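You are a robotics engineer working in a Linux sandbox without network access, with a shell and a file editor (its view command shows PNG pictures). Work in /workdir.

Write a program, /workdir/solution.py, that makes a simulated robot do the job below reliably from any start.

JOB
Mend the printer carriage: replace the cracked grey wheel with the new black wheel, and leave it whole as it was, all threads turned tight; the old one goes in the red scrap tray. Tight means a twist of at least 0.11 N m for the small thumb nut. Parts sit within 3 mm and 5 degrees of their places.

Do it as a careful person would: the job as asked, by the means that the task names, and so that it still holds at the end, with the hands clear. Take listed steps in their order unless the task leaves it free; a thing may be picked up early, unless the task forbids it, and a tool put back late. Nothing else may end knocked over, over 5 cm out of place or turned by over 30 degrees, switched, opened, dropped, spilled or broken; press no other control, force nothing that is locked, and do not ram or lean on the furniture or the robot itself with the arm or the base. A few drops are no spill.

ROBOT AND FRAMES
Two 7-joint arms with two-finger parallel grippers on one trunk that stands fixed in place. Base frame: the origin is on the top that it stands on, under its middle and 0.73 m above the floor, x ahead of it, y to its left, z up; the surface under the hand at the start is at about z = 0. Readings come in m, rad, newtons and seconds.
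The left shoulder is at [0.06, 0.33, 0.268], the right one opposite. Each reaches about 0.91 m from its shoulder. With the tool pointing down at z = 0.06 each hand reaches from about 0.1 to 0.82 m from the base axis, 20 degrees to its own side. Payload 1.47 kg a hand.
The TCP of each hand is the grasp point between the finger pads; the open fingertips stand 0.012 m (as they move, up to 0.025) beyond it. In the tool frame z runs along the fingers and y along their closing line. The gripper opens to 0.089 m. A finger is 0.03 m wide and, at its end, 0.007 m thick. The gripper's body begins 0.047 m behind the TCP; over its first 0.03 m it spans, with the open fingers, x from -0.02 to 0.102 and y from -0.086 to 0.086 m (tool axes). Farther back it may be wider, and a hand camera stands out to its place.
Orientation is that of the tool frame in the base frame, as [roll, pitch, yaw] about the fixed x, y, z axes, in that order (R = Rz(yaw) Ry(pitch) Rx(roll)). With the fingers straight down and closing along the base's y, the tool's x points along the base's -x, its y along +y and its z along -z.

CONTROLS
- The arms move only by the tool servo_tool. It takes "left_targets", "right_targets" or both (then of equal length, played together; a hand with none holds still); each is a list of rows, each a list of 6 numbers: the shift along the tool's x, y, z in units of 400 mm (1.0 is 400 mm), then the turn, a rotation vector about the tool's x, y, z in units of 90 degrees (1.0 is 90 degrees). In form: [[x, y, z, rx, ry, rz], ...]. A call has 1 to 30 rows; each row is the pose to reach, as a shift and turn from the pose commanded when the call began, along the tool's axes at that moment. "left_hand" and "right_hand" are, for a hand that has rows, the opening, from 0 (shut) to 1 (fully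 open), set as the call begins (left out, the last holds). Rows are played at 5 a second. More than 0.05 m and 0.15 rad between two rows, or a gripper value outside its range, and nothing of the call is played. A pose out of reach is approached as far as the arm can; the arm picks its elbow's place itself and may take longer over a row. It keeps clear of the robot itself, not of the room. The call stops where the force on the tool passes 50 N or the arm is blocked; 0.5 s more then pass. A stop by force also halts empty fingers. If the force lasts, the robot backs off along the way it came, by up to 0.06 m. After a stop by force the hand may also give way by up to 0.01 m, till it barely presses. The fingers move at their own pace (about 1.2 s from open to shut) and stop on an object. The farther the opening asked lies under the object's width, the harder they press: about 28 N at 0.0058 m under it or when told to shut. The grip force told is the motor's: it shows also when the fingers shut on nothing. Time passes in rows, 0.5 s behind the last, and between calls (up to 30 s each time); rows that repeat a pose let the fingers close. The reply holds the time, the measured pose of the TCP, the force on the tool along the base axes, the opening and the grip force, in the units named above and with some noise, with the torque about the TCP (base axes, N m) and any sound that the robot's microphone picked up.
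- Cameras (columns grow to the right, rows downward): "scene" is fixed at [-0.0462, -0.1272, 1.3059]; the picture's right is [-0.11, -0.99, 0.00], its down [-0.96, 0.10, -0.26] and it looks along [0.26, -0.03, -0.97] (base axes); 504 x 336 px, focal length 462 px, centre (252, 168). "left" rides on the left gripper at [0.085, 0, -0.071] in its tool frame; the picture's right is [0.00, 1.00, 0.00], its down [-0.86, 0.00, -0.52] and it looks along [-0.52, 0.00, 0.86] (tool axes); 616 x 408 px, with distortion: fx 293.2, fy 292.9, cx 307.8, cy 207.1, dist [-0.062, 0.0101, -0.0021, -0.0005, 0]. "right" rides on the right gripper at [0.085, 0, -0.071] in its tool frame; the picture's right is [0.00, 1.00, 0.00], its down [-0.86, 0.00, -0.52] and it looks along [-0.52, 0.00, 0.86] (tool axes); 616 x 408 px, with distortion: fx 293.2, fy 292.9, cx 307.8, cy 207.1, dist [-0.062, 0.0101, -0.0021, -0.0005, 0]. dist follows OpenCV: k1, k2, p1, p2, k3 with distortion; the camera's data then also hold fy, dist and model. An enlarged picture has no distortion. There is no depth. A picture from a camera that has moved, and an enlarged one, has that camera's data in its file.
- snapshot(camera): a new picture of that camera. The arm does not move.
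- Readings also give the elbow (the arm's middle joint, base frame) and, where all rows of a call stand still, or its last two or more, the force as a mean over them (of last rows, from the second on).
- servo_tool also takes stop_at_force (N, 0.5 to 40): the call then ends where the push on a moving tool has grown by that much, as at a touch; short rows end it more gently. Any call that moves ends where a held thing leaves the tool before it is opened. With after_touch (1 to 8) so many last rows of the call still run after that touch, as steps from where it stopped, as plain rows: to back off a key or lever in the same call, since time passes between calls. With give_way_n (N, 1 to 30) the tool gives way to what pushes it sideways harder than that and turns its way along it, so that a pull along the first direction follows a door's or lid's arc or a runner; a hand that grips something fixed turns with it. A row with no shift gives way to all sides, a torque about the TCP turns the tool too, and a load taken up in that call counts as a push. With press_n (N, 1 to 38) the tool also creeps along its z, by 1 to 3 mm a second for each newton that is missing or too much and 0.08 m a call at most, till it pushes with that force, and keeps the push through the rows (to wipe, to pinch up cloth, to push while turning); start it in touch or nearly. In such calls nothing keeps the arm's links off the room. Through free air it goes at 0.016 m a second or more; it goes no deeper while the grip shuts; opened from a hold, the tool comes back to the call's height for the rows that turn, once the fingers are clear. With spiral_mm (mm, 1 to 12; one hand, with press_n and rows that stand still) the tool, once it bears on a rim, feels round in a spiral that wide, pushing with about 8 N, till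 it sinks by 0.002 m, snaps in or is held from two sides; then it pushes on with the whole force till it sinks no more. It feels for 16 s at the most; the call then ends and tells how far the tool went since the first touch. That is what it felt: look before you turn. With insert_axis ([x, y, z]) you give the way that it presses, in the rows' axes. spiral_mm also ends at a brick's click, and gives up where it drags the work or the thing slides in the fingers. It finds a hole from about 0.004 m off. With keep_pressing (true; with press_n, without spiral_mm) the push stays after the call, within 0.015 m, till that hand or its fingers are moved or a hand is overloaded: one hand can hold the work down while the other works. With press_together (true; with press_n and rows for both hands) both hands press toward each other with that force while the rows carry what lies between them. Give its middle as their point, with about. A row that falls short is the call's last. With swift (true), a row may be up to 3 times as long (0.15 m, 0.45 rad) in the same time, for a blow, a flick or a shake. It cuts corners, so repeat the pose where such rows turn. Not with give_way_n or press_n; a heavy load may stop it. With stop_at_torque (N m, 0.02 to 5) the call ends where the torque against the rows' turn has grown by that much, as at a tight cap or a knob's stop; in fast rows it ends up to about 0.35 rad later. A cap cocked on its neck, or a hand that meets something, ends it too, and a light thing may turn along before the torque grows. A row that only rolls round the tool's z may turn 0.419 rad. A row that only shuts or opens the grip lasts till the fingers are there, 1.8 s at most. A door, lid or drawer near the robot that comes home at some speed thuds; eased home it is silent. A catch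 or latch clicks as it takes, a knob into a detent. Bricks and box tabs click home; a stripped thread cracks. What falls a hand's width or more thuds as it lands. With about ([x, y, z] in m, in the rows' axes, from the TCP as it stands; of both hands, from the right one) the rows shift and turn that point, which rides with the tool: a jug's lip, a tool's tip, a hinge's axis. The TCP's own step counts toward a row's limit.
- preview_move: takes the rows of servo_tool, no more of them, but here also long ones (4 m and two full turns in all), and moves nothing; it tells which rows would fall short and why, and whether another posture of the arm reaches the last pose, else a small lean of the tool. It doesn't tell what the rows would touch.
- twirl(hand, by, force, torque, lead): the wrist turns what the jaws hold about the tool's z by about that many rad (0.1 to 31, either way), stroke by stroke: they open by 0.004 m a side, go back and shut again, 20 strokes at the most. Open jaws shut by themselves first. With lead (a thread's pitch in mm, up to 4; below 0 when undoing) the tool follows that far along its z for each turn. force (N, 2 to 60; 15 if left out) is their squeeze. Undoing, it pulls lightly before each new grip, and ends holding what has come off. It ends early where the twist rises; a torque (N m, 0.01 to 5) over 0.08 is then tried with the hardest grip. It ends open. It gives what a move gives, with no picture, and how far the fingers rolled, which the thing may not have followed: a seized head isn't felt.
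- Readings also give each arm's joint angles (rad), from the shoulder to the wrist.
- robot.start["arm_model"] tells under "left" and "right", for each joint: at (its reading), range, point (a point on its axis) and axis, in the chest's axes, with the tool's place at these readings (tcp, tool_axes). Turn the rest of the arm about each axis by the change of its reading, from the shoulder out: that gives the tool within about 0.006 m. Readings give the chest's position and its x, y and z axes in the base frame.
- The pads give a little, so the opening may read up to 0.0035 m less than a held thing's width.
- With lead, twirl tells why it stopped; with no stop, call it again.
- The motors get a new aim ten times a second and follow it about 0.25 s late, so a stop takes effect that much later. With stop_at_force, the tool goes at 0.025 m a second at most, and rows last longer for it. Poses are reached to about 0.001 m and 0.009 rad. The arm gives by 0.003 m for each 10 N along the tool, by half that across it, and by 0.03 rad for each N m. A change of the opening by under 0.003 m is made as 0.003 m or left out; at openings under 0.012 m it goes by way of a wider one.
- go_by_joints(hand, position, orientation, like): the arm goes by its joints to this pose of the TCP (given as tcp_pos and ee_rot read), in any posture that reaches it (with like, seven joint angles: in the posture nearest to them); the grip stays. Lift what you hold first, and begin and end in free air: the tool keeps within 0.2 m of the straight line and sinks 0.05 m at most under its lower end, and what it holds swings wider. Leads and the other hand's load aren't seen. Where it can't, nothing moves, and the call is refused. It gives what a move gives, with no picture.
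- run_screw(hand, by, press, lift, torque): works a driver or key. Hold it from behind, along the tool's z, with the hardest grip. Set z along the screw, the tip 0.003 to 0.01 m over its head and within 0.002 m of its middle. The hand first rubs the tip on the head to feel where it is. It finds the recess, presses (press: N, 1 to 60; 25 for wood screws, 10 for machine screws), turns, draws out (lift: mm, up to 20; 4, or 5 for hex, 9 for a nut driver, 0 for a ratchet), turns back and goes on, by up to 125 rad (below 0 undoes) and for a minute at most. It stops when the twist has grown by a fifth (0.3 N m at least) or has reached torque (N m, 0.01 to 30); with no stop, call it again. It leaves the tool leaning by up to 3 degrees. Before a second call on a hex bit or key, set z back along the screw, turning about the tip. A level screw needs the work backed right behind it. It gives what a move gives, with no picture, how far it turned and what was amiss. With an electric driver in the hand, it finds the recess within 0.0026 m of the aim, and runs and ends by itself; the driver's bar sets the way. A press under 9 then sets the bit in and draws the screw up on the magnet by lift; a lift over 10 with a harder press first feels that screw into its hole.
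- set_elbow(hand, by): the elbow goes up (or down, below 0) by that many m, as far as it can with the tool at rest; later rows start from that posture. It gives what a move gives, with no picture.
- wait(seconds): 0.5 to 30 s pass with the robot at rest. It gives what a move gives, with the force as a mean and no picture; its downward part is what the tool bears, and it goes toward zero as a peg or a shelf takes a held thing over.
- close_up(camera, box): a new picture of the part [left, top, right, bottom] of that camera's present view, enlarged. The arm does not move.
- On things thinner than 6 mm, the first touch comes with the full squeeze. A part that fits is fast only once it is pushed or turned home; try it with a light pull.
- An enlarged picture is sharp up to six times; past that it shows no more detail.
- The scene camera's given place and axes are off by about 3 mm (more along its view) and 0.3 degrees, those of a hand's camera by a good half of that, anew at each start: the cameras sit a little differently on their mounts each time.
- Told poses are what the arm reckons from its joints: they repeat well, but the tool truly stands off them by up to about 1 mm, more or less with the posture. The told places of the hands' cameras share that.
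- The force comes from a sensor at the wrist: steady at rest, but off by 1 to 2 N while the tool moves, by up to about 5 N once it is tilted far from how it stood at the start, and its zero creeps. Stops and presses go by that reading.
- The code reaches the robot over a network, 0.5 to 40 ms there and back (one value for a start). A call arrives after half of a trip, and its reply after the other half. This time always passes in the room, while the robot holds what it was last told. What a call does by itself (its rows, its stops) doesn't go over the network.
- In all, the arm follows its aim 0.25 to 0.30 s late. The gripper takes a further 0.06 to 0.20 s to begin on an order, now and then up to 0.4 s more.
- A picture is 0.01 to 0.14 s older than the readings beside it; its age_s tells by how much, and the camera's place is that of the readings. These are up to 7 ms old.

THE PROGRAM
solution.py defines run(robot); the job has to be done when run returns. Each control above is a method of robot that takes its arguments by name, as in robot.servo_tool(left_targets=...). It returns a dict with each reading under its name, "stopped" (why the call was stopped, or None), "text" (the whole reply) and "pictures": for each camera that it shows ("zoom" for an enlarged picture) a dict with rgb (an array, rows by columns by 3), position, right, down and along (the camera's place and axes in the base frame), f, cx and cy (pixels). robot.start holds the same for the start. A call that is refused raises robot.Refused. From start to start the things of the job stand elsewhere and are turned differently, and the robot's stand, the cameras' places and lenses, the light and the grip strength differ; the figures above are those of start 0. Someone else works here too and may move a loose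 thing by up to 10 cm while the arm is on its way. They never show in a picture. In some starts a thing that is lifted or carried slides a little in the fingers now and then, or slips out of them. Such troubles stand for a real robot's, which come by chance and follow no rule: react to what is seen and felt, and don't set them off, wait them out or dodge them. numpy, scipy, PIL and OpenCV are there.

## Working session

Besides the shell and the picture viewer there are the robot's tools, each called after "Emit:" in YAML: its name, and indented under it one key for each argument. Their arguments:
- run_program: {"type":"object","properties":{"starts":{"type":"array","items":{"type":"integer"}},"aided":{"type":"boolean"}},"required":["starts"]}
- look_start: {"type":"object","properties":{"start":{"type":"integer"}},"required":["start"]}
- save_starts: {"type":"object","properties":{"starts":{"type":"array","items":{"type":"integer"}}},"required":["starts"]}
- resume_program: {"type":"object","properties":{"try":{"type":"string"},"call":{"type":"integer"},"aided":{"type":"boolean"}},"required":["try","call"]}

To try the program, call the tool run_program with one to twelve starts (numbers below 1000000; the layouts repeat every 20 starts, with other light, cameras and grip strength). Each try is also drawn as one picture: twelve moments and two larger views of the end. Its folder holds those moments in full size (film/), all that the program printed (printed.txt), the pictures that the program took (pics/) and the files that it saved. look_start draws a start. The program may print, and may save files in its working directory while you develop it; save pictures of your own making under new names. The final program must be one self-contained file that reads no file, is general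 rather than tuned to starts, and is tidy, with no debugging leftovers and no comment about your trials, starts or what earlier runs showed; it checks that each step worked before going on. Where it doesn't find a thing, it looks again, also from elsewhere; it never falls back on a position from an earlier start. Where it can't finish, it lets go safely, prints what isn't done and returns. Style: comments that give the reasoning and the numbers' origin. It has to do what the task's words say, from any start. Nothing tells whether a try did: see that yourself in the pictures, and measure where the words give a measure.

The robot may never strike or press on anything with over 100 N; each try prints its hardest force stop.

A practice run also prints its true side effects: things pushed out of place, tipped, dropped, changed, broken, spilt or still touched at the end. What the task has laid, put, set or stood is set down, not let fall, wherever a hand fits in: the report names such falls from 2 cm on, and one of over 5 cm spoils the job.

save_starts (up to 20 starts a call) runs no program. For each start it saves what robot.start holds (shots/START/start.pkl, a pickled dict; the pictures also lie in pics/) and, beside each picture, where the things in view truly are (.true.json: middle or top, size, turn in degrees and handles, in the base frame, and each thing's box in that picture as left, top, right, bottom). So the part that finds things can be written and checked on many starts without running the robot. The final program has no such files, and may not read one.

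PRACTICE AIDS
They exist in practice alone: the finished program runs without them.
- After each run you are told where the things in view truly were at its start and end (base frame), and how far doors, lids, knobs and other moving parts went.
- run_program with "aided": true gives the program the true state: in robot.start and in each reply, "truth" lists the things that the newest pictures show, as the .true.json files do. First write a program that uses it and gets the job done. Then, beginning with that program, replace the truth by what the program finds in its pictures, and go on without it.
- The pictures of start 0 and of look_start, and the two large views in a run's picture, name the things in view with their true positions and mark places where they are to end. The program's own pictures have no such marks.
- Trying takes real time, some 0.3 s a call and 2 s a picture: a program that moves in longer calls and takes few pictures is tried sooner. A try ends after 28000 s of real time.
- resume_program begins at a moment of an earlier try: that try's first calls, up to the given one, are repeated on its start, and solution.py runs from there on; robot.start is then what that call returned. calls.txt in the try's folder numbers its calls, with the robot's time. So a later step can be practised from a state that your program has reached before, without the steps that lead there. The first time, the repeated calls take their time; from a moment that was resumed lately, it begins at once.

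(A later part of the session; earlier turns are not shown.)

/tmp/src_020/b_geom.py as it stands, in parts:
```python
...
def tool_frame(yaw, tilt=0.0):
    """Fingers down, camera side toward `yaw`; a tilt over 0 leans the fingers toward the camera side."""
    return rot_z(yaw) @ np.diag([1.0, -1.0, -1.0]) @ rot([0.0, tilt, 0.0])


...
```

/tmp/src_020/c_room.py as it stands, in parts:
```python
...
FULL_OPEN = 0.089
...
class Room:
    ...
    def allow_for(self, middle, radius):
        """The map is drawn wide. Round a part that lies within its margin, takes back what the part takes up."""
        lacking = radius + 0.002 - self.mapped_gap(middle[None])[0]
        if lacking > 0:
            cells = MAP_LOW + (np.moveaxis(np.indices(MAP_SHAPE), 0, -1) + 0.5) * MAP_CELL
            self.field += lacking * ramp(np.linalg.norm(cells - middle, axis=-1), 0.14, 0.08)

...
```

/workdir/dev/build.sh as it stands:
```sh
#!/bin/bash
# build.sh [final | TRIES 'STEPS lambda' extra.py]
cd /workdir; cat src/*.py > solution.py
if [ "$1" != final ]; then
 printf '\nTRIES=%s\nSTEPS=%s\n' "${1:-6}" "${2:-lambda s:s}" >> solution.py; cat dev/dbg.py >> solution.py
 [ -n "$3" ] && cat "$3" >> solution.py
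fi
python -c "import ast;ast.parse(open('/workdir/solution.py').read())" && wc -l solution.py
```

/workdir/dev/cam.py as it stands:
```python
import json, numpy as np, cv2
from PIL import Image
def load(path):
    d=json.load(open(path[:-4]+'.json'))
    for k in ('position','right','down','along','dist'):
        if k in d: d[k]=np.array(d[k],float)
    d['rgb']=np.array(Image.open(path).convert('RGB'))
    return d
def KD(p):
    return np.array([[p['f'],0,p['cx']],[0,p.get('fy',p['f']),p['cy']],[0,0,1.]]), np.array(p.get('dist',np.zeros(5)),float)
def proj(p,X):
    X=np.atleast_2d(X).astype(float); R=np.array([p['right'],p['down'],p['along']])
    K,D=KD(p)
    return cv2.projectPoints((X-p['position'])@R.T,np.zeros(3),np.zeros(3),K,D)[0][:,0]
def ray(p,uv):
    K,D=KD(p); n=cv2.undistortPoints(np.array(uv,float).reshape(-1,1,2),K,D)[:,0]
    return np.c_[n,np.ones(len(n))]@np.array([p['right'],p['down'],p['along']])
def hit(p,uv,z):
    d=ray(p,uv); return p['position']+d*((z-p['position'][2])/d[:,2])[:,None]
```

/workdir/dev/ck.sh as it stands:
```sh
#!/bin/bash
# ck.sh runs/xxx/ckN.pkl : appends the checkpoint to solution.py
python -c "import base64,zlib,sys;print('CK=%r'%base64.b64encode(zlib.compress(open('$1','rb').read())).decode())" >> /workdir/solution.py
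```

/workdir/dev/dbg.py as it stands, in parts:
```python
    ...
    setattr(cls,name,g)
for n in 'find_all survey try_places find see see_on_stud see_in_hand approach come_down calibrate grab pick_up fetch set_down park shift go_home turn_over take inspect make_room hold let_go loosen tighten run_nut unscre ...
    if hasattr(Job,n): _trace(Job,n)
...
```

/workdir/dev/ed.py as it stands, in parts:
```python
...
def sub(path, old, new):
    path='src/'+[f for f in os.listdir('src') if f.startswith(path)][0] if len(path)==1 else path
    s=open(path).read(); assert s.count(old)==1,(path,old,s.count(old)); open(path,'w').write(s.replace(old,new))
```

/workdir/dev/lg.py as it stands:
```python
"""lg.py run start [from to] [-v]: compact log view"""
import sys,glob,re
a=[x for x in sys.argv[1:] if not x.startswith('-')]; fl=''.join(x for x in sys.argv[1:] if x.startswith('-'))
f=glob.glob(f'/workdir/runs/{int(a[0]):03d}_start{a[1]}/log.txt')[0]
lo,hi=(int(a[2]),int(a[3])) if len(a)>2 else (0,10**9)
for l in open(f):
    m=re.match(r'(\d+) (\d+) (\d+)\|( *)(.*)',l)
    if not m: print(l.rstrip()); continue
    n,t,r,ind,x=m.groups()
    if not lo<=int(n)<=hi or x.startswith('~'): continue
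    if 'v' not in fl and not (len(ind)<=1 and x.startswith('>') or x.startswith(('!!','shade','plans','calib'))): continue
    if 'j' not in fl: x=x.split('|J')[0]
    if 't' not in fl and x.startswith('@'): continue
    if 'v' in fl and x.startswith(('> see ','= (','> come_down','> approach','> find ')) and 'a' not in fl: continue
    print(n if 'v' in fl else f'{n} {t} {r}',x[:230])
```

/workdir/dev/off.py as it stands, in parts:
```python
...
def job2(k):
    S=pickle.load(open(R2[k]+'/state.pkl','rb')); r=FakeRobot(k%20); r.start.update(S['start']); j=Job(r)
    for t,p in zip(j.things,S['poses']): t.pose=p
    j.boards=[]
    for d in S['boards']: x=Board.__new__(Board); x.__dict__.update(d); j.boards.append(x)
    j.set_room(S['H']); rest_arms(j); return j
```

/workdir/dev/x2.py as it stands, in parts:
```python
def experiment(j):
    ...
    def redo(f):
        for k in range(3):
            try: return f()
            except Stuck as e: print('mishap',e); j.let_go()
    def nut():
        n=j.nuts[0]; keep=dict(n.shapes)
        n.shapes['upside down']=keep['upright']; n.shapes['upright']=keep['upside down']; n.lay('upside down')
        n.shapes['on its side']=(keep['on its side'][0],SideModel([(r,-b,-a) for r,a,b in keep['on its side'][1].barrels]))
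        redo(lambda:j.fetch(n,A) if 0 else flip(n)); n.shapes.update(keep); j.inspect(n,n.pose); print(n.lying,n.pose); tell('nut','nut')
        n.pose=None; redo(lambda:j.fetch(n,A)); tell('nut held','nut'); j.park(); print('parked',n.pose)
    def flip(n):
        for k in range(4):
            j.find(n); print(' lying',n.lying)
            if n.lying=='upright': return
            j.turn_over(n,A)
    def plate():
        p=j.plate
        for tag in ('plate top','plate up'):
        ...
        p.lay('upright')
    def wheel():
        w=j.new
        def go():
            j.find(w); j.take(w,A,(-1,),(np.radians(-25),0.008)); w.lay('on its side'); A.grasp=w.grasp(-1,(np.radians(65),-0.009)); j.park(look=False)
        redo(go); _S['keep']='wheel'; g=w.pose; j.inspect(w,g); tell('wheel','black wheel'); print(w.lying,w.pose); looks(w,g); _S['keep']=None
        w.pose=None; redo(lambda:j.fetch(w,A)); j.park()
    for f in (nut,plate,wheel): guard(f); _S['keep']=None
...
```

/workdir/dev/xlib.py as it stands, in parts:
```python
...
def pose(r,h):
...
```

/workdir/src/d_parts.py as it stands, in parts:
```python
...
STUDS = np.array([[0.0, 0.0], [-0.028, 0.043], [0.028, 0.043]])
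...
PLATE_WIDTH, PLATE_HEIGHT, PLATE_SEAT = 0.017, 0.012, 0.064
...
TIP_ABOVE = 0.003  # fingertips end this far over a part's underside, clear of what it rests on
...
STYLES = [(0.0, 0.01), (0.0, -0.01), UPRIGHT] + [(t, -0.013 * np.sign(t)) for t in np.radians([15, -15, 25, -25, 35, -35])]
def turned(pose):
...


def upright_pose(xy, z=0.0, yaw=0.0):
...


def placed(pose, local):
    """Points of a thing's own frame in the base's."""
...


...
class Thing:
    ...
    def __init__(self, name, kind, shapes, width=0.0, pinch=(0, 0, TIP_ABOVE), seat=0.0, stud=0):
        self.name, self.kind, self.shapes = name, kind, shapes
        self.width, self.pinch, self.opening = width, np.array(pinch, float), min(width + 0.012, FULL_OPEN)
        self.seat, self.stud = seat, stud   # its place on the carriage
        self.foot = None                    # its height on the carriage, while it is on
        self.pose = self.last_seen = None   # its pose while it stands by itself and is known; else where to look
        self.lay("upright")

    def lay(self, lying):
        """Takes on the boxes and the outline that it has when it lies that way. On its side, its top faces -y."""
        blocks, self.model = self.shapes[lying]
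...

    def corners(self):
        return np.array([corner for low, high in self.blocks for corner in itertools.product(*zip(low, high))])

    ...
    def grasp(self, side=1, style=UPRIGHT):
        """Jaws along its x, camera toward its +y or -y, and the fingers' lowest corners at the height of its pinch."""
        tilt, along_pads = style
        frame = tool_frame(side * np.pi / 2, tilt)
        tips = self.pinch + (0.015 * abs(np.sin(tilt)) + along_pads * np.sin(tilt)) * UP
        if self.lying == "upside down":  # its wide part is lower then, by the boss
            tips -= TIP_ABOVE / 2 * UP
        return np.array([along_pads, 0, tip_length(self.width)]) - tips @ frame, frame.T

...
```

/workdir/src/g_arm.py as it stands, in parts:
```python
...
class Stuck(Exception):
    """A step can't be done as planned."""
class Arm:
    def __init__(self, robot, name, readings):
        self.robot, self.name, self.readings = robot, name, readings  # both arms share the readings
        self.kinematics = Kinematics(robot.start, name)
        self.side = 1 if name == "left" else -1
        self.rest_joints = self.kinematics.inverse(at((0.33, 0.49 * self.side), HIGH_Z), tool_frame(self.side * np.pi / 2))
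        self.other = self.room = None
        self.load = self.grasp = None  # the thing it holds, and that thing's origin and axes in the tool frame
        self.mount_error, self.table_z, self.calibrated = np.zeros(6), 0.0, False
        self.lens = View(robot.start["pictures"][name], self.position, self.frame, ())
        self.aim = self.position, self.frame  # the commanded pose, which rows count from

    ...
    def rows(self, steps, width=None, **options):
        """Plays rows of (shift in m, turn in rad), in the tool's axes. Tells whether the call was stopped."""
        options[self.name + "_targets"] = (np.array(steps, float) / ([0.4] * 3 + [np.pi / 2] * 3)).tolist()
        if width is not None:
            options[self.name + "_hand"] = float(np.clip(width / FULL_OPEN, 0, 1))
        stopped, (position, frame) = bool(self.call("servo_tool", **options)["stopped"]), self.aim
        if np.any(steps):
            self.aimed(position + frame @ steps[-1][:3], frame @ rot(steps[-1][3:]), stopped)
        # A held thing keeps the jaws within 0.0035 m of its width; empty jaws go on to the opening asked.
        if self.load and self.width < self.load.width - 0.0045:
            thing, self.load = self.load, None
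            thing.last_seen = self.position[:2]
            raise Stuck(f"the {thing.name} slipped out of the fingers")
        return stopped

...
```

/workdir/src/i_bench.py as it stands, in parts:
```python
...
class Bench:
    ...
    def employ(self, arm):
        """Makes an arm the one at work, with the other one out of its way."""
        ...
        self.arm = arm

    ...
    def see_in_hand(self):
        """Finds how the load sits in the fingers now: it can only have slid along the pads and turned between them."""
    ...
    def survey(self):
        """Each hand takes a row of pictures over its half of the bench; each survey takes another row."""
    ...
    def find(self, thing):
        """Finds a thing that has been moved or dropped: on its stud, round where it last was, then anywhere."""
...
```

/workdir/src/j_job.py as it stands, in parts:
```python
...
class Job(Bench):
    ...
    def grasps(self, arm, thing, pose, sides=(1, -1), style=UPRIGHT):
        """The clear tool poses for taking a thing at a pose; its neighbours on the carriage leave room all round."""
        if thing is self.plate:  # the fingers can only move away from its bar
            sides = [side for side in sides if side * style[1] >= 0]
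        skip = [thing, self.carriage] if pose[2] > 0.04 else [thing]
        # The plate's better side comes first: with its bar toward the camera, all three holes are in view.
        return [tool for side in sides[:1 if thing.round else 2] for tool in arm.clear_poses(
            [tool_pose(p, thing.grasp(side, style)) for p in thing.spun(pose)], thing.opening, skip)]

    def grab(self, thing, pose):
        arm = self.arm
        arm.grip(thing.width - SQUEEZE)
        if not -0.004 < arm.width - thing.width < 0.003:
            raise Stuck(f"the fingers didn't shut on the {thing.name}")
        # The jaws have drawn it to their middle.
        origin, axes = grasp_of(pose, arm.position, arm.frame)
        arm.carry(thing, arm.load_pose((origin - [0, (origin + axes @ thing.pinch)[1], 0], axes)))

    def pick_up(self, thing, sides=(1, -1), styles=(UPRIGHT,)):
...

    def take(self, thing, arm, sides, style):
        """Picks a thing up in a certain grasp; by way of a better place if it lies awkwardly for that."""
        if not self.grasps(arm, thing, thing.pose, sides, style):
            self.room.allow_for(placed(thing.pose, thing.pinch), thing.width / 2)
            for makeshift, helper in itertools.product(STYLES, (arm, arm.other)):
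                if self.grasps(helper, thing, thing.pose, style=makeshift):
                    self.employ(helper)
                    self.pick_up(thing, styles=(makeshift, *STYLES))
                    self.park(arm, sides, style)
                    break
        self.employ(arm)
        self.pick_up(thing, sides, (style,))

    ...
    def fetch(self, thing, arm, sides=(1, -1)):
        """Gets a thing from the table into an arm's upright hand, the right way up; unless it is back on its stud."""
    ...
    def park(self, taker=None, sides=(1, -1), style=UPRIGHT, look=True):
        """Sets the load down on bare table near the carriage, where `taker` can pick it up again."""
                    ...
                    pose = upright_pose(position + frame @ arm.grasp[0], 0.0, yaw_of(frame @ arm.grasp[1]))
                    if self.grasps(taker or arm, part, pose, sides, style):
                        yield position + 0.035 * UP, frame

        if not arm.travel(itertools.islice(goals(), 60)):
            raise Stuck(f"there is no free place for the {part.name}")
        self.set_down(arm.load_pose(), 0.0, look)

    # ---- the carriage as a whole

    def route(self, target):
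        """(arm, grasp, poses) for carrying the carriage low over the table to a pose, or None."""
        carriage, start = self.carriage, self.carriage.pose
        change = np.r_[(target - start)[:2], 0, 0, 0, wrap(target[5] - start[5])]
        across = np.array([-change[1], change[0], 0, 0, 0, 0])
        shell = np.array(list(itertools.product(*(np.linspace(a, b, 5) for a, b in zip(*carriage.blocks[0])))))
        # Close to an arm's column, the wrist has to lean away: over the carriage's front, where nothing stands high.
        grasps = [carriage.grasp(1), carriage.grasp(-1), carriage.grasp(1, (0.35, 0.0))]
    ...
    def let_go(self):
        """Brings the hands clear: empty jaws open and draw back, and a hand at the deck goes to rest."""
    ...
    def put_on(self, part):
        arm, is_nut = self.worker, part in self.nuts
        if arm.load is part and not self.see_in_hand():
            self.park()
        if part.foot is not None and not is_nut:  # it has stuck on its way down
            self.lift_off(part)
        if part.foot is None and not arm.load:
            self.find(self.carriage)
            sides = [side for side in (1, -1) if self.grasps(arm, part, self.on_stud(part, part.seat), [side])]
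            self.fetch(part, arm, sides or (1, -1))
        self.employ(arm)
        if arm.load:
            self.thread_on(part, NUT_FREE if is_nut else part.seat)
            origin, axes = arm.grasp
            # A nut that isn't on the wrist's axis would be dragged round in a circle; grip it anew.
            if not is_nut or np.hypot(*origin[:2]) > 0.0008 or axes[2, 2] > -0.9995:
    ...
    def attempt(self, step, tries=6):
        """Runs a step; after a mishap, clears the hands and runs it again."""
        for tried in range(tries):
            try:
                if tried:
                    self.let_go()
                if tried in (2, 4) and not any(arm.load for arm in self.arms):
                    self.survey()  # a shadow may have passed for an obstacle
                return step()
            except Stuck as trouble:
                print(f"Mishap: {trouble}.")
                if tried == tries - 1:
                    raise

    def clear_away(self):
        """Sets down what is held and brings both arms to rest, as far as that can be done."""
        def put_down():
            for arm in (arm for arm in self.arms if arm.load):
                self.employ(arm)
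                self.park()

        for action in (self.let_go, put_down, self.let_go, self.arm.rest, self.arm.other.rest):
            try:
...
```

```bash
cd /workdir; python - <<'E'
exec(open('/workdir/dev/ed.py').read())
sub('d','''        self.name, self.kind, self.shapes = name, kind, shapes
        self.width, self.pinch, self.opening = width, np.array(pinch, float), min(width + 0.012, FULL_OPEN)
''','''        self.name, self.kind, self.shapes, self.usual_pinch = name, kind, shapes, (pinch, width, 0.0)
''')
sub('d','''        self.lay("upright")

    def lay''','''        self.lay("upright")
        self.pinch_at(*self.usual_pinch)

    def lay''')
sub('d','''    def corners(self):''','''    def pinch_at(self, pinch, width, turn):
        """Sets where the fingertips go, how wide it is there, and how far the closing line is turned from its x."""
        self.pinch, self.width, self.pinch_turn = np.array(pinch, float), width, turn
        self.opening = min(width + 0.012, FULL_OPEN)

    def pinches(self):
        """The usual one, and those across it: a disc on its side by its faces, the plate by an end of its bar."""
        if self.lying == "on its side":
            return [self.usual_pinch, (self.usual_pinch[0], np.ptp(self.corners()[:, 1]), np.pi / 2)]
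        ends = (1, -1) if self.kind == "plate" else ()
        return [self.usual_pinch] + [((0.026 * end, STUDS[1, 1], TIP_ABOVE), PLATE_WIDTH, end * np.pi / 2) for end in ends]

    def corners(self):''')
sub('d','frame = tool_frame(side * np.pi / 2, tilt)','frame = tool_frame(side * np.pi / 2 + self.pinch_turn, tilt)')
sub('d','"""Jaws along its x, camera toward its +y or -y, and the fingers\' lowest corners at the height of its pinch."""','"""The camera to one side of the closing line or the other, and the fingers\' lowest corners at its pinch."""')
sub('g','''        self.load = self.grasp = None  # the thing it holds, and that thing's origin and axes in the tool frame
''','''        self.load = self.grasp = None  # the thing it holds, and that thing's origin and axes in the tool frame
        self.span = 0.0                # how wide that thing is between the jaws
''')
sub('g','self.width < self.load.width - 0.0045','self.width < self.span - 0.0045')
sub('j','''        # The jaws have drawn it to their middle.
''','''        arm.span = thing.width
        # The jaws have drawn it to their middle.
''')
sub('j','''        if thing is self.plate:  # the fingers can only move away from its bar''','''        if thing is self.plate:  # the fingers can only move away from where its limbs meet''')
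sub('j','''    def take(self, thing, arm, sides, style):
        """Picks a thing up in a certain grasp; by way of a better place if it lies awkwardly for that."""
        if not self.grasps(arm, thing, thing.pose, sides, style):
            self.room.allow_for(placed(thing.pose, thing.pinch), thing.width / 2)
            for makeshift, helper in itertools.product(STYLES, (arm, arm.other)):
                if self.grasps(helper, thing, thing.pose, style=makeshift):
                    self.employ(helper)
                    self.pick_up(thing, styles=(makeshift, *STYLES))
                    self.park(arm, sides, style)
                    break
        self.employ(arm)
''','''    def pick_up_anyhow(self, thing, arms):
        """Picks a thing up in whatever grasp is clear."""
        self.room.allow_for(placed(thing.pose, thing.pinch), thing.width / 2)
        try:
            for pinch, style, arm in itertools.product(thing.pinches(), STYLES, arms):
                thing.pinch_at(*pinch)
                if self.grasps(arm, thing, thing.pose, style=style):
                    self.employ(arm)
                    return self.pick_up(thing, styles=(style, *STYLES))
        finally:
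            thing.pinch_at(*thing.usual_pinch)
        raise Stuck(f"neither hand gets at the {thing.name}")

    def take(self, thing, arm, sides, style):
        """Picks a thing up in a certain grasp; by way of a better place if it lies awkwardly for that."""
        if not self.grasps(arm, thing, thing.pose, sides, style):
            self.pick_up_anyhow(thing, (arm, arm.other))
            self.park(arm, sides, style)
        self.employ(arm)
''')
sub('j','''        if arm.load is part and not self.see_in_hand():
            self.park()
''','')
sub('j','''        if part.foot is None and not arm.load:
            self.find(self.carriage)''','''        if part.foot is None:
            self.find(self.carriage)''')
sub('j','''                if tried:
                    self.let_go()
                if tried in (2, 4) and not any(arm.load for arm in self.arms):
                    self.survey()  # a shadow may have passed for an obstacle
''','''                if tried:
                    self.let_go()
                    self.put_down()
                if tried in (2, 4):
                    self.survey()  # a shadow may have passed for an obstacle
''')
sub('j','''        def put_down():
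            for arm in (arm for arm in self.arms if arm.load):
                self.employ(arm)
                self.park()

        for action in (self.let_go, put_down, self.let_go,''','''        for action in (self.let_go, self.put_down, self.let_go,''')
sub('j','''    # ---- the carriage as a whole
''','''    def put_down(self):
        for arm in (arm for arm in self.arms if arm.load):
            self.employ(arm)
            self.park()

    # ---- the carriage as a whole
''')
s=open('dev/dbg.py').read()
s=s.replace("turn_over take inspect","turn_over take pick_up_anyhow inspect")
open('dev/dbg.py','w').write(s)
s=open('dev/x2.py').read()
s=s.replace("print('mishap',e); j.let_go()","print('mishap',e); j.let_go(); j.put_down()").replace("range(3):\n            try","range(4):\n            try").replace("j.park(); print('parked'","j.put_down(); print('parked'").replace("j.fetch(w,A)); j.park()","j.fetch(w,A)); j.put_down()")
open('dev/x2.py','w').write(s)
E
cat src/c_room.py; cat dev/off.py | head -60
```

```text
# ----------------------------------------------------------------------------
# Clearances: the hand as boxes, the arm as balls, the room as a distance field
# ----------------------------------------------------------------------------

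FULL_OPEN = 0.089
MAP_LOW, MAP_CELL, MAP_SHAPE = np.array([-0.05, -0.65, 0.0]), 0.01, (85, 130, 36)


def tip_length(width):
    """How far the fingertips stand beyond the TCP: they swing back as the gripper opens."""
    return float(np.interp(width, [0.04, 0.062, 0.08, FULL_OPEN], [0.025, 0.021, 0.0155, 0.012]))


@functools.lru_cache(None)
def hand_shape(width):
    """The hand's boxes (low and high corner, tool frame) and points on their faces; sizes as seen from the side."""
    half, knuckle, tip = width / 2, 0.064 + 0.25 * width, tip_length(width)
    boxes = np.array([
        ((-0.015, half, -0.005), (0.015, half + 0.010, tip)),         # finger ends
        ((-0.015, -half - 0.010, -0.005), (0.015, -half, tip)),
        ((-0.016, half, -0.030), (0.016, half + 0.022, -0.005)),      # finger roots
        ((-0.016, -half - 0.022, -0.030), (0.016, -half, -0.005)),
        ((-0.012, -knuckle, -0.085), (0.012, knuckle, -0.034)),       # knuckles
        ((-0.028, -0.055, -0.080), (0.028, 0.055, -0.042)),           # body
        ((-0.038, -0.055, -0.180), (0.038, 0.055, -0.080)),
        ((-0.056, -0.022, -0.118), (-0.030, 0.022, -0.082)),          # box on its back
        ((0.030, -0.008, -0.125), (0.085, 0.008, -0.088)),            # camera stalk
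        ((0.072, -0.015, -0.100), (0.104, 0.015, -0.070))])           # camera
    points = []
    for low, high in boxes:
        ticks = [np.linspace(a, b, int(np.ceil((b - a) / 0.016)) + 1) for a, b in zip(low, high)]
        lattice = np.array(list(itertools.product(*ticks)))
        points.append(lattice[((lattice == low) | (lattice == high)).any(1)])
    return boxes, np.vstack(points)


def box_gap(points, low, high):
    """Distance from points to a box along the axes, below 0 inside."""
    out = np.maximum(low - points, points - high)
    return np.linalg.norm(np.maximum(out, 0), axis=-1) + np.minimum(out.max(-1), 0)


def rod_gap(points, a, b, radius):
    a, b = np.asarray(a, float), np.asarray(b, float)
    along = np.clip((points - a) @ (b - a) / ((b - a) @ (b - a)), 0, 1)
    return np.linalg.norm(points - a - along[:, None] * (b - a), axis=1) - radius


def ball_gap(points, centres, radii):
    return (cdist(points, centres) - radii).min(1)


class Stance:
    """The space that an arm takes up at given joint angles and opening."""

    def __init__(self, kinematics, joints, width):
        self.joints = np.array(joints)
        self.position, self.frame, at_joint, axes = kinematics.forward(joints)
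        self.boxes, local = hand_shape(round(float(width), 3))
        self.points = self.position + local @ self.frame.T
        self.fingers = local[:, 2] > -0.02
        # The links are 0.1 m thick; the shoulder, elbow and wrist housings bulge along their axes.
        shoulder, elbow, wrist, behind = at_joint[1], at_joint[3], at_joint[5], -self.frame[:, 2]
        upper = at_joint[2] - shoulder
        bend = wrist + axes[4] * ((elbow - wrist) @ axes[4])
        trunk = [(at(shoulder, z), 0.052) for z in np.arange(0.02, shoulder[2], 0.035)]
        trunk += [(shoulder + k * upper + side * axes[1], 0.055) for k in (0, 0.2, 0.4) for side in (-0.065, 0, 0.065)]
        trunk += [(shoulder + k * upper, 0.055) for k in (0.6, 0.8)]
        limb = [(elbow + side * axes[3], 0.055) for side in (-0.055, 0.055)]
        limb += [(bend + k * (wrist - bend), 0.06) for k in np.linspace(0, 0.85, 7)]
        limb += [(wrist + side * axes[5], 0.047) for side in (-0.04, 0.04)]
        limb += [(self.position + k * behind, 0.046) for k in (0.18, 0.21, 0.24, 0.27)]
        self.centres, self.radii = (np.array(x) for x in zip(*trunk, *limb))
        self.trunk = len(trunk)

    def gap_to(self, points):
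        """Distance from points to this arm and its hand."""
        local = (points - self.position) @ self.frame
        to_hand = box_gap(local[:, None], self.boxes[:, 0], self.boxes[:, 1]).min(1)
        return np.minimum(to_hand, ball_gap(points, self.centres, self.radii))

    def gap_to_arm(self, other):
        hand = other.gap_to(self.points).min()
        if hand < 0.03:
            hand = min(hand, self.gap_to(other.points).min())
        return min(hand, (other.gap_to(self.centres) - self.radii).min())

    def gap_to_self(self):
        """From the hand and its wrist to the column and the upper arm."""
        centres, radii = self.centres[:self.trunk], self.radii[:self.trunk]
        return min(ball_gap(self.points, centres, radii).min(),
                   (ball_gap(self.centres[-6:], centres, radii) - self.radii[-6:]).min())


class Room:
    """What the arms keep clear of: the top, the robot's mast, a height map, and the job's things as boxes."""

    def __init__(self, heights, things):
        self.heights, self.things = heights, things
        empty = (np.arange(MAP_SHAPE[2]) + 0.5) * MAP_CELL > heights[..., None]
        empty[0, 0, 0] = False  # a distance field needs one filled cell
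        outside, inside = (ndimage.distance_transform_edt(cells) - 0.5 for cells in (empty, ~empty))
        self.field = np.where(empty, outside, -inside) * MAP_CELL

    def mapped_gap(self, points):
        cells = (points - MAP_LOW) / MAP_CELL - 0.5
        beyond = np.linalg.norm(cells - np.clip(cells, 0, np.array(MAP_SHAPE) - 1), axis=1) * MAP_CELL
        return ndimage.map_coordinates(self.field, cells.T, order=1, mode="nearest") + beyond / 2

    def allow_for(self, middle, radius):
        """The map is drawn wide. Round a part that lies within its margin, takes back what the part takes up."""
        lacking = radius + 0.002 - self.mapped_gap(middle[None])[0]
        if lacking > 0:
            cells = MAP_LOW + (np.moveaxis(np.indices(MAP_SHAPE), 0, -1) + 0.5) * MAP_CELL
            self.field += lacking * ramp(np.linalg.norm(cells - middle, axis=-1), 0.14, 0.08)

    def gap_to(self, points, skip=()):
        gaps = [self.mapped_gap(points),
                # The mast between the arms: its foot, its flat head and the pole that leans back from it.
                np.maximum(np.hypot(points[:, 0], points[:, 1]) - 0.052, points[:, 2] - 0.09),
                box_gap(points, np.array([-0.13, -0.026, 0.085]), np.array([0.076, 0.026, 0.109])),
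                rod_gap(points, (-0.005, 0, 0.11), (-0.20, 0, 0.70), 0.028)]
        gaps += [thing.gap_to(points) for thing in self.things if thing.pose is not None and thing not in skip]
        return np.min(gaps, axis=0)

    def gap(self, stance, skip=()):
        """The least clearance of an arm. Its fingers may come down to the top; nothing else may."""
        centres, radii = stance.centres[stance.trunk:], stance.radii[stance.trunk:]
        return min(self.gap_to(stance.points, skip).min(), (self.gap_to(centres) - radii).min(),
                   stance.points[~stance.fingers, 2].min(), (centres[:, 2] - radii).min(), stance.gap_to_self())
exec(open('/workdir/dev/lib.py').read())
np.set_printoptions(suppress=True,precision=3,linewidth=200)
class FakeRobot:
    class Refused(Exception): pass
    def __init__(s,k): s.start=start(k)
def truth_poses(k):
    T=things(k); out={}
    nuts=[t for t in T if 'thumb nut' in t['name']]
    return T
LAY={0:((.30,-.095),-32,(.097,.053),(.302,-.234)),1:((.202,-.018),-49,(.333,-.068),(.336,-.215)),2:((.554,-.02),169,(.396,-.046),(.272,.004)),3:((.338,-.093),-128,(.152,-.199),(.408,-.26)),4:((.247,-.304),-17,(.293,.001),(.405,-.102)),5:((.318,-.188),-50,(.261,-.073),(.274,-.328)),6:((.332,-.159),-107,(.12,-.191),(.3,-.31)),7:((.191,-.083),-55,(.175,.109),(.339,-.182)),8:((.274,-.278),-66,(.188,-.099),(.16,-.177)),9:((.377,-.087),-160,(.392,.041),(.24,-.087)),10:((.203,-.24),-171,(.153,.046),(.237,-.093)),11:((.147,.003),-90,(.27,-.062),(.26,-.145)),12:((.368,-.093),-57,(.21,-.248),(.31,-.269)),13:((.218,-.074),-46,(.225,-.365),(.306,-.24)),14:((.124,-.117),-90,(.331,-.233),(.369,-.141)),15:((.295,-.152),-104,(.346,-.001),(.133,-.149)),16:((.206,.158),-136,(.339,-.004),(.193,-.048)),17:((.348,-.093),-124,(.155,-.108),(.195,-.265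)),18:((.277,-.099),-85,(.133,-.191),(.213,-.281)),19:((.287,-.234),-98,(.38,-.173),(.3,-.36))}
def job(k):
    j=Job(FakeRobot(k)); c,yaw,w,t=LAY[k]
    j.carriage.pose=upright_pose(c,0,np.radians(yaw)); j.new.pose=upright_pose(w)
    ty=[x for x in things(k) if 'tray' in x['name'] and 'scrap' in x['name']]
    j.tray.pose=upright_pose(t,0,np.radians(ty[0].get('yaw',0)) if ty else 0)
    f=f'/tmp/room{k}.pkl'
    if not os.path.exists(f):
        S=sweeps(k); pts=raised_points(S,j.feet); b=leaning_boards(pts)
        pickle.dump((pts,[x.__dict__ for x in b],height_map(bare_table(S[0]+S[1],b,j.feet,j.things),pts,b)),open(f,'wb'))
    j.pts,b,H=pickle.load(open(f,'rb')); j.boards=[]
    for d in b: x=Board.__new__(Board); x.__dict__.update(d); j.boards.append(x)
    j.set_room(H)
    for a in j.arms:
        p,F=a.kinematics.forward(a.rest_joints)[:2]; a.readings[a.name+'_joint angles']=a.rest_joints; a.readings[a.name+'_tcp_pos']=p; a.readings[a.name+'_ee_rot']=Rotation.from_matrix(F).as_euler('xyz'); a.aim=(p,F)
    return j
def draw(j,extra=(),s=5):
    H=j.room.heights; im=np.dstack([np.clip(255-H/0.3*255-(H>0)*40,0,255).astype(np.uint8)]*3); im=cv2.resize(im,None,fx=s,fy=s,interpolation=cv2.INTER_NEAREST)
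    P=lambda p:(int((p[1]-MAP_LOW[1])/MAP_CELL*s),int((p[0]-MAP_LOW[0])/MAP_CELL*s))
    for t in j.things:
        if t.pose is not None: cv2.polylines(im,[cv2.convexHull(np.array([P(c) for c in placed(t.pose,t.corners())],np.int32))],True,(255,0,0) if t is j.tray else (255,140,0) if t is j.carriage else (0,0,200),1)
    for f in j.feet: cv2.circle(im,P(f),int(5.2*s),(0,150,0),1)
    cv2.circle(im,P((0,0)),int(5.2*s),(0,150,0),1)
    for p,c in extra: cv2.circle(im,P(p),2,c,-1)
    return np.ascontiguousarray(im[::-1,::-1])
R2={int(d.split('start')[1]):d for d in glob.glob('/workdir/runs/019_start*')}
def rest_arms(j):
    for a in j.arms:
        p,F=a.kinematics.forward(a.rest_joints)[:2]; a.readings[a.name+'_joint angles']=a.rest_joints; a.readings[a.name+'_tcp_pos']=p; a.readings[a.name+'_ee_rot']=Rotation.from_matrix(F).as_euler('xyz'); a.aim=(p,F)
def sweeps2(d): return [[hview(f) for f in sorted(glob.glob(d+f'/pics/*_{h}.png'))[1:9]] for h in ('left','right')]
def job2(k):
    S=pickle.load(open(R2[k]+'/state.pkl','rb')); r=FakeRobot(k%20); r.start.update(S['start']); j=Job(r)
    for t,p in zip(j.things,S['poses']): t.pose=p
    j.boards=[]
    for d in S['boards']: x=Board.__new__(Board); x.__dict__.update(d); j.boards.append(x)
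    j.set_room(S['H']); rest_arms(j); return j
```

```bash
cd /workdir; cat dev/lib.py | head -12; cat > dev/t20.py <<'E'
exec(open('/workdir/dev/off.py').read())
j=job2(34); j.carriage.pose=upright_pose((.1826,-.1335),0,np.radians(-59.8))
n=j.nuts[0]; n.foot=None; n.lay('on its side'); n.pose=upright_pose((.2761,-.0458),0,.635)
j.nuts[1].pose=upright_pose((.26,-.199)); j.nuts[2].pose=upright_pose((.2,-.019)); j.plate.pose=upright_pose((.259,.021),0,np.radians(-45))
for p in n.pinches():
    n.pinch_at(*p); print(p,[[len(j.grasps(a,n,n.pose,style=s)) for s in STYLES] for a in j.arms])
n=j.plate
for p in n.pinches():
    n.pinch_at(*p); print(p,[[len(j.grasps(a,n,n.pose,style=s)) for s in STYLES] for a in j.arms])
    for s in STYLES[:3]:
        for P,F in j.grasps(j.arms[1],n,n.pose,style=s): print(s,((P-n.pose[:3])@turned(n.pose)))
E
python dev/t20.py
```

```text
import sys,glob,os,json,pickle,time; sys.path.insert(0,'/workdir/dev')
from cam import load
from PIL import Image
for f in sorted(glob.glob('/workdir/src/[a-m]_*.py')): exec(compile(open(f).read(),f,'exec'))
RUNS={int(d.split('start')[1]):d for d in glob.glob('/workdir/runs/01[34]_start*')}
def pics(k,pat='*'): return [f for f in sorted(glob.glob(RUNS[k]+f'/pics/{pat}.png')) if not os.path.basename(f).startswith('000')]
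def things(k): return json.load(open(f'/workdir/shots/{k}/pics/000_scene.true.json'))['things']
def start(k): return pickle.load(open(f'/workdir/shots/{k}/start.pkl','rb'))
def grid(ims,cols,path='/tmp/m.png'):
    h=max(i.shape[0] for i in ims); w=max(i.shape[1] for i in ims); M=np.zeros((h*((len(ims)+cols-1)//cols),w*cols,3),np.uint8)
    for k,i in enumerate(ims): M[k//cols*h:k//cols*h+i.shape[0],k%cols*w:k%cols*w+i.shape[1]]=i if i.ndim==3 else i[...,None]
    Image.fromarray(M).save(path)
((0, 0, 0.003), 0.022, 0.0) [[0, 0, 0, 0, 0, 0, 0, 0, 0], [0, 0, 0, 0, 0, 0, 0, 0, 0]]
((0, 0, 0.003), np.float64(0.014), 1.5707963267948966) [[1, 1, 1, 1, 1, 1, 1, 1, 1], [1, 1, 1, 0, 1, 0, 1, 0, 1]]
((0, 0.016, 0.003), 0.017, 0.0) [[1, 1, 2, 1, 1, 1, 1, 1, 0], [1, 0, 1, 0, 1, 0, 1, 0, 0]]
(0.0, 0.01) [-0.     0.006  0.028]
(0.0, 0.0) [0.    0.016 0.028]
((0.026, np.float64(0.043), 0.003), 0.017, 1.5707963267948966) [[0, 1, 1, 1, 0, 1, 0, 1, 0], [1, 1, 2, 1, 1, 1, 1, 1, 1]]
(0.0, 0.01) [0.036 0.043 0.028]
(0.0, -0.01) [0.036 0.043 0.028]
(0.0, 0.0) [0.026 0.043 0.028]
(0.0, 0.0) [0.026 0.043 0.028]
((-0.026, np.float64(0.043), 0.003), 0.017, -1.5707963267948966) [[1, 0, 1, 0, 1, 0, 1, 0, 1], [1, 1, 2, 1, 1, 1, 1, 1, 1]]
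(0.0, 0.01) [-0.036  0.043  0.028]
(0.0, -0.01) [-0.036  0.043  0.028]
(0.0, 0.0) [-0.026  0.043  0.028]
(0.0, 0.0) [-0.026  0.043  0.028]
```

```bash
cd /workdir; dev/build.sh 6 'lambda s:s' dev/x2.py && dev/ck.sh runs/020_start34/ck297.pkl
```

```text
2312 solution.py
```

Emit:
resume_program:
  try: "020_start34"
  call: 297
  aided: true

```text
start 34: the program ran to its end; ended at 2636 s after 1573 calls; force stops 0; side effects: none; picture: runs/026_start34/film.png
truly, at the start (base frame, m): print head middle [0.135, -0.117, 0.044], turned -90.0 degrees; black wheel middle [0.331, -0.233, 0.005], turned 70.0 degrees; black wheel middle [0.167, -0.089, 0.059], turned -90.0 degrees; back plate middle [0.146, -0.117, 0.07], turned -90.0 degrees; small thumb nut middle [0.124, -0.117, 0.084], turned -90.0 degrees; small thumb nut middle [0.167, -0.089, 0.084], turned -90.0 degrees; small thumb nut middle [0.167, -0.145, 0.084], turned -90.0 degrees; cracked grey wheel middle [0.124, -0.117, 0.059], turned -90.0 degrees; red scrap tray top [0.369, -0.141, 0.004], turned -97.0 degrees; leaflet middle [0.559, -0.252, 0.133], turned -94.0 degrees; red scrap tray middle [0.369, -0.141, 0.012], turned -97.0 degrees; resin bishop middle [0.445, 0.17, 0.028], turned 180.0 degrees; resin pawn middle [0.37, 0.17, 0.022], turned 180.0 degrees; brown flat box left back ear middle [0.395, -0.688, 0.002], turned to 0.0 degrees (shut 90.0, open 0.0); brown flat box left side middle [0.283, -0.688, 0.002], turned to 0.0 degrees (shut 90.0, open 0.0); resin rook middle [0.425, 0.245, 0.025], turned 180.0 degrees
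truly, at the end (base frame, m): print head middle [0.192, -0.127, 0.044], turned -60.0 degrees; spacer middle [0.182, -0.132, 0.05], turned -60.0 degrees; black wheel middle [0.261, 0.022, 0.005], turned -32.0 degrees; spacer middle [0.206, -0.087, 0.05], turned -60.0 degrees; black wheel middle [0.206, -0.087, 0.059], turned -60.0 degrees; spacer middle [0.234, -0.135, 0.05], turned -60.0 degrees; black wheel middle [0.234, -0.135, 0.059], turned -60.0 degrees; back plate middle [0.399, -0.13, 0.021], turned 125.0 degrees; small thumb nut middle [0.299, -0.039, 0.007], turned 33.0 degrees; small thumb nut middle [0.26, -0.199, 0.007], turned 35.0 degrees; small thumb nut middle [0.2, -0.019, 0.007], turned 67.0 degrees; cracked grey wheel middle [0.182, -0.132, 0.059], turned -60.0 degrees; red scrap tray top [0.369, -0.143, 0.004], turned -97.0 degrees; corner post middle [0.24, 0.26, 0.035], turned 90.0 degrees; corner post middle [0.305, 0.26, 0.035], turned 0.0 degrees; top frame middle [0.23, 0.43, 0.016], turned -90.0 degrees
truly, parts that move: brown flat box left back ear turns from 90 (shut) to 0 (open) degrees: 0 at the start, 0 to 0 on the way, 0 at the end; brown flat box left side turns from 90 (shut) to 0 (open) degrees: 0 at the start, 0 to 0 on the way, 0 at the end; brown flat box left front ear turns from 90 (shut) to 0 (open) degrees: -0 at the start, -0 to -0 on the way, -0 at the end; brown flat box left lid wing turns from 90 (shut) to 0 (open) degrees: 0 at the start, 0 to 0 on the way, 0 at the end
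 lying upside down
 lying on its side
 lying upright
upside down [ 0.2042  0.0786  0.      0.      0.     -1.5754]
nut 339 []
mishap the fingers didn't shut on the thumb nut 1
nut held 427 [([0.206, 0.08, 0.047], 78.0, 0), ([0.26, -0.199, 0.007], 35.0, 0), ([0.2, -0.019, 0.007], 67.0, 0)]
parked [ 0.3003 -0.0401 -0.0002  0.      0.     -2.3516]
mishap the back plate slipped out of the fingers
mishap the back plate is nowhere to be seen
mishap the back plate is nowhere to be seen
mishap the back plate is nowhere to be seen
plate 851 [([0.399, -0.13, 0.021], 125.0, 25)]
upright None
stuck the back plate is nowhere to be seen
wheel 999 [([0.213, 0.038, 0.005], -31.0, 0), ([0.206, -0.087, 0.059], -60.0, 0), ([0.234, -0.135, 0.059], -60.0, 0)]
on its side None
Mishap: the back plate is nowhere to be seen.
Mishap: the back plate is nowhere to be seen.
Mishap: the back plate is nowhere to be seen.
Mishap: the back plate is nowhere to be seen.
Mishap: the back plate is nowhere to be seen.
Mishap: the back plate is nowhere to be seen.
stuck the back plate is nowhere to be seen
calls 1870 clock 2634.9 real 2371
```

```bash
cd /workdir; ls runs/026_start34 | head -30; python dev/lg.py 26 34 297 860 | cut -c1-170 | head -90
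```

```text
calls.txt
ck1035.pkl
film
film.png
log.txt
pics
printed.txt
solution.py
v1002.pkl
v1005.pkl
v854.pkl
v864.pkl
v866.pkl
v868.pkl
v870.pkl
v872.pkl
v874.pkl
v912.pkl
v914.pkl
v916.pkl
v918.pkl
v921.pkl
v923.pkl
v962.pkl
v964.pkl
v966.pkl
v968.pkl
v971.pkl
v975.pkl
v999.pkl
297 0 1 > find  thumb nut 1
297 0 1 > turn_over  thumb nut 1 right
318 595 53 > find  thumb nut 1
318 595 53 > turn_over  thumb nut 1 right
337 649 113 > find  thumb nut 1
337 649 113 > inspect  thumb nut 1 [ 0.2045  0.0786  0.      0.      0.     -1.5754]
339 650 115 > fetch  thumb nut 1 right
361 681 141 !! the fingers didn't shut on the thumb nut 1
361 681 141 > let_go 
364 684 143 > fetch  thumb nut 1 right
427 811 294 > park 
435 824 310 > find  back plate
435 824 310 > turn_over  back plate right
483 912 401 !! the back plate slipped out of the fingers
483 912 401 > let_go 
483 912 401 > find  back plate
608 1059 579 !! the back plate is nowhere to be seen
608 1059 579 > let_go 
608 1059 579 > find  back plate
728 1202 754 !! the back plate is nowhere to be seen
728 1202 754 > let_go 
728 1202 754 > find  back plate
851 1354 937 !! the back plate is nowhere to be seen
851 1354 937 > let_go 
851 1354 937 > find  back plate
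```

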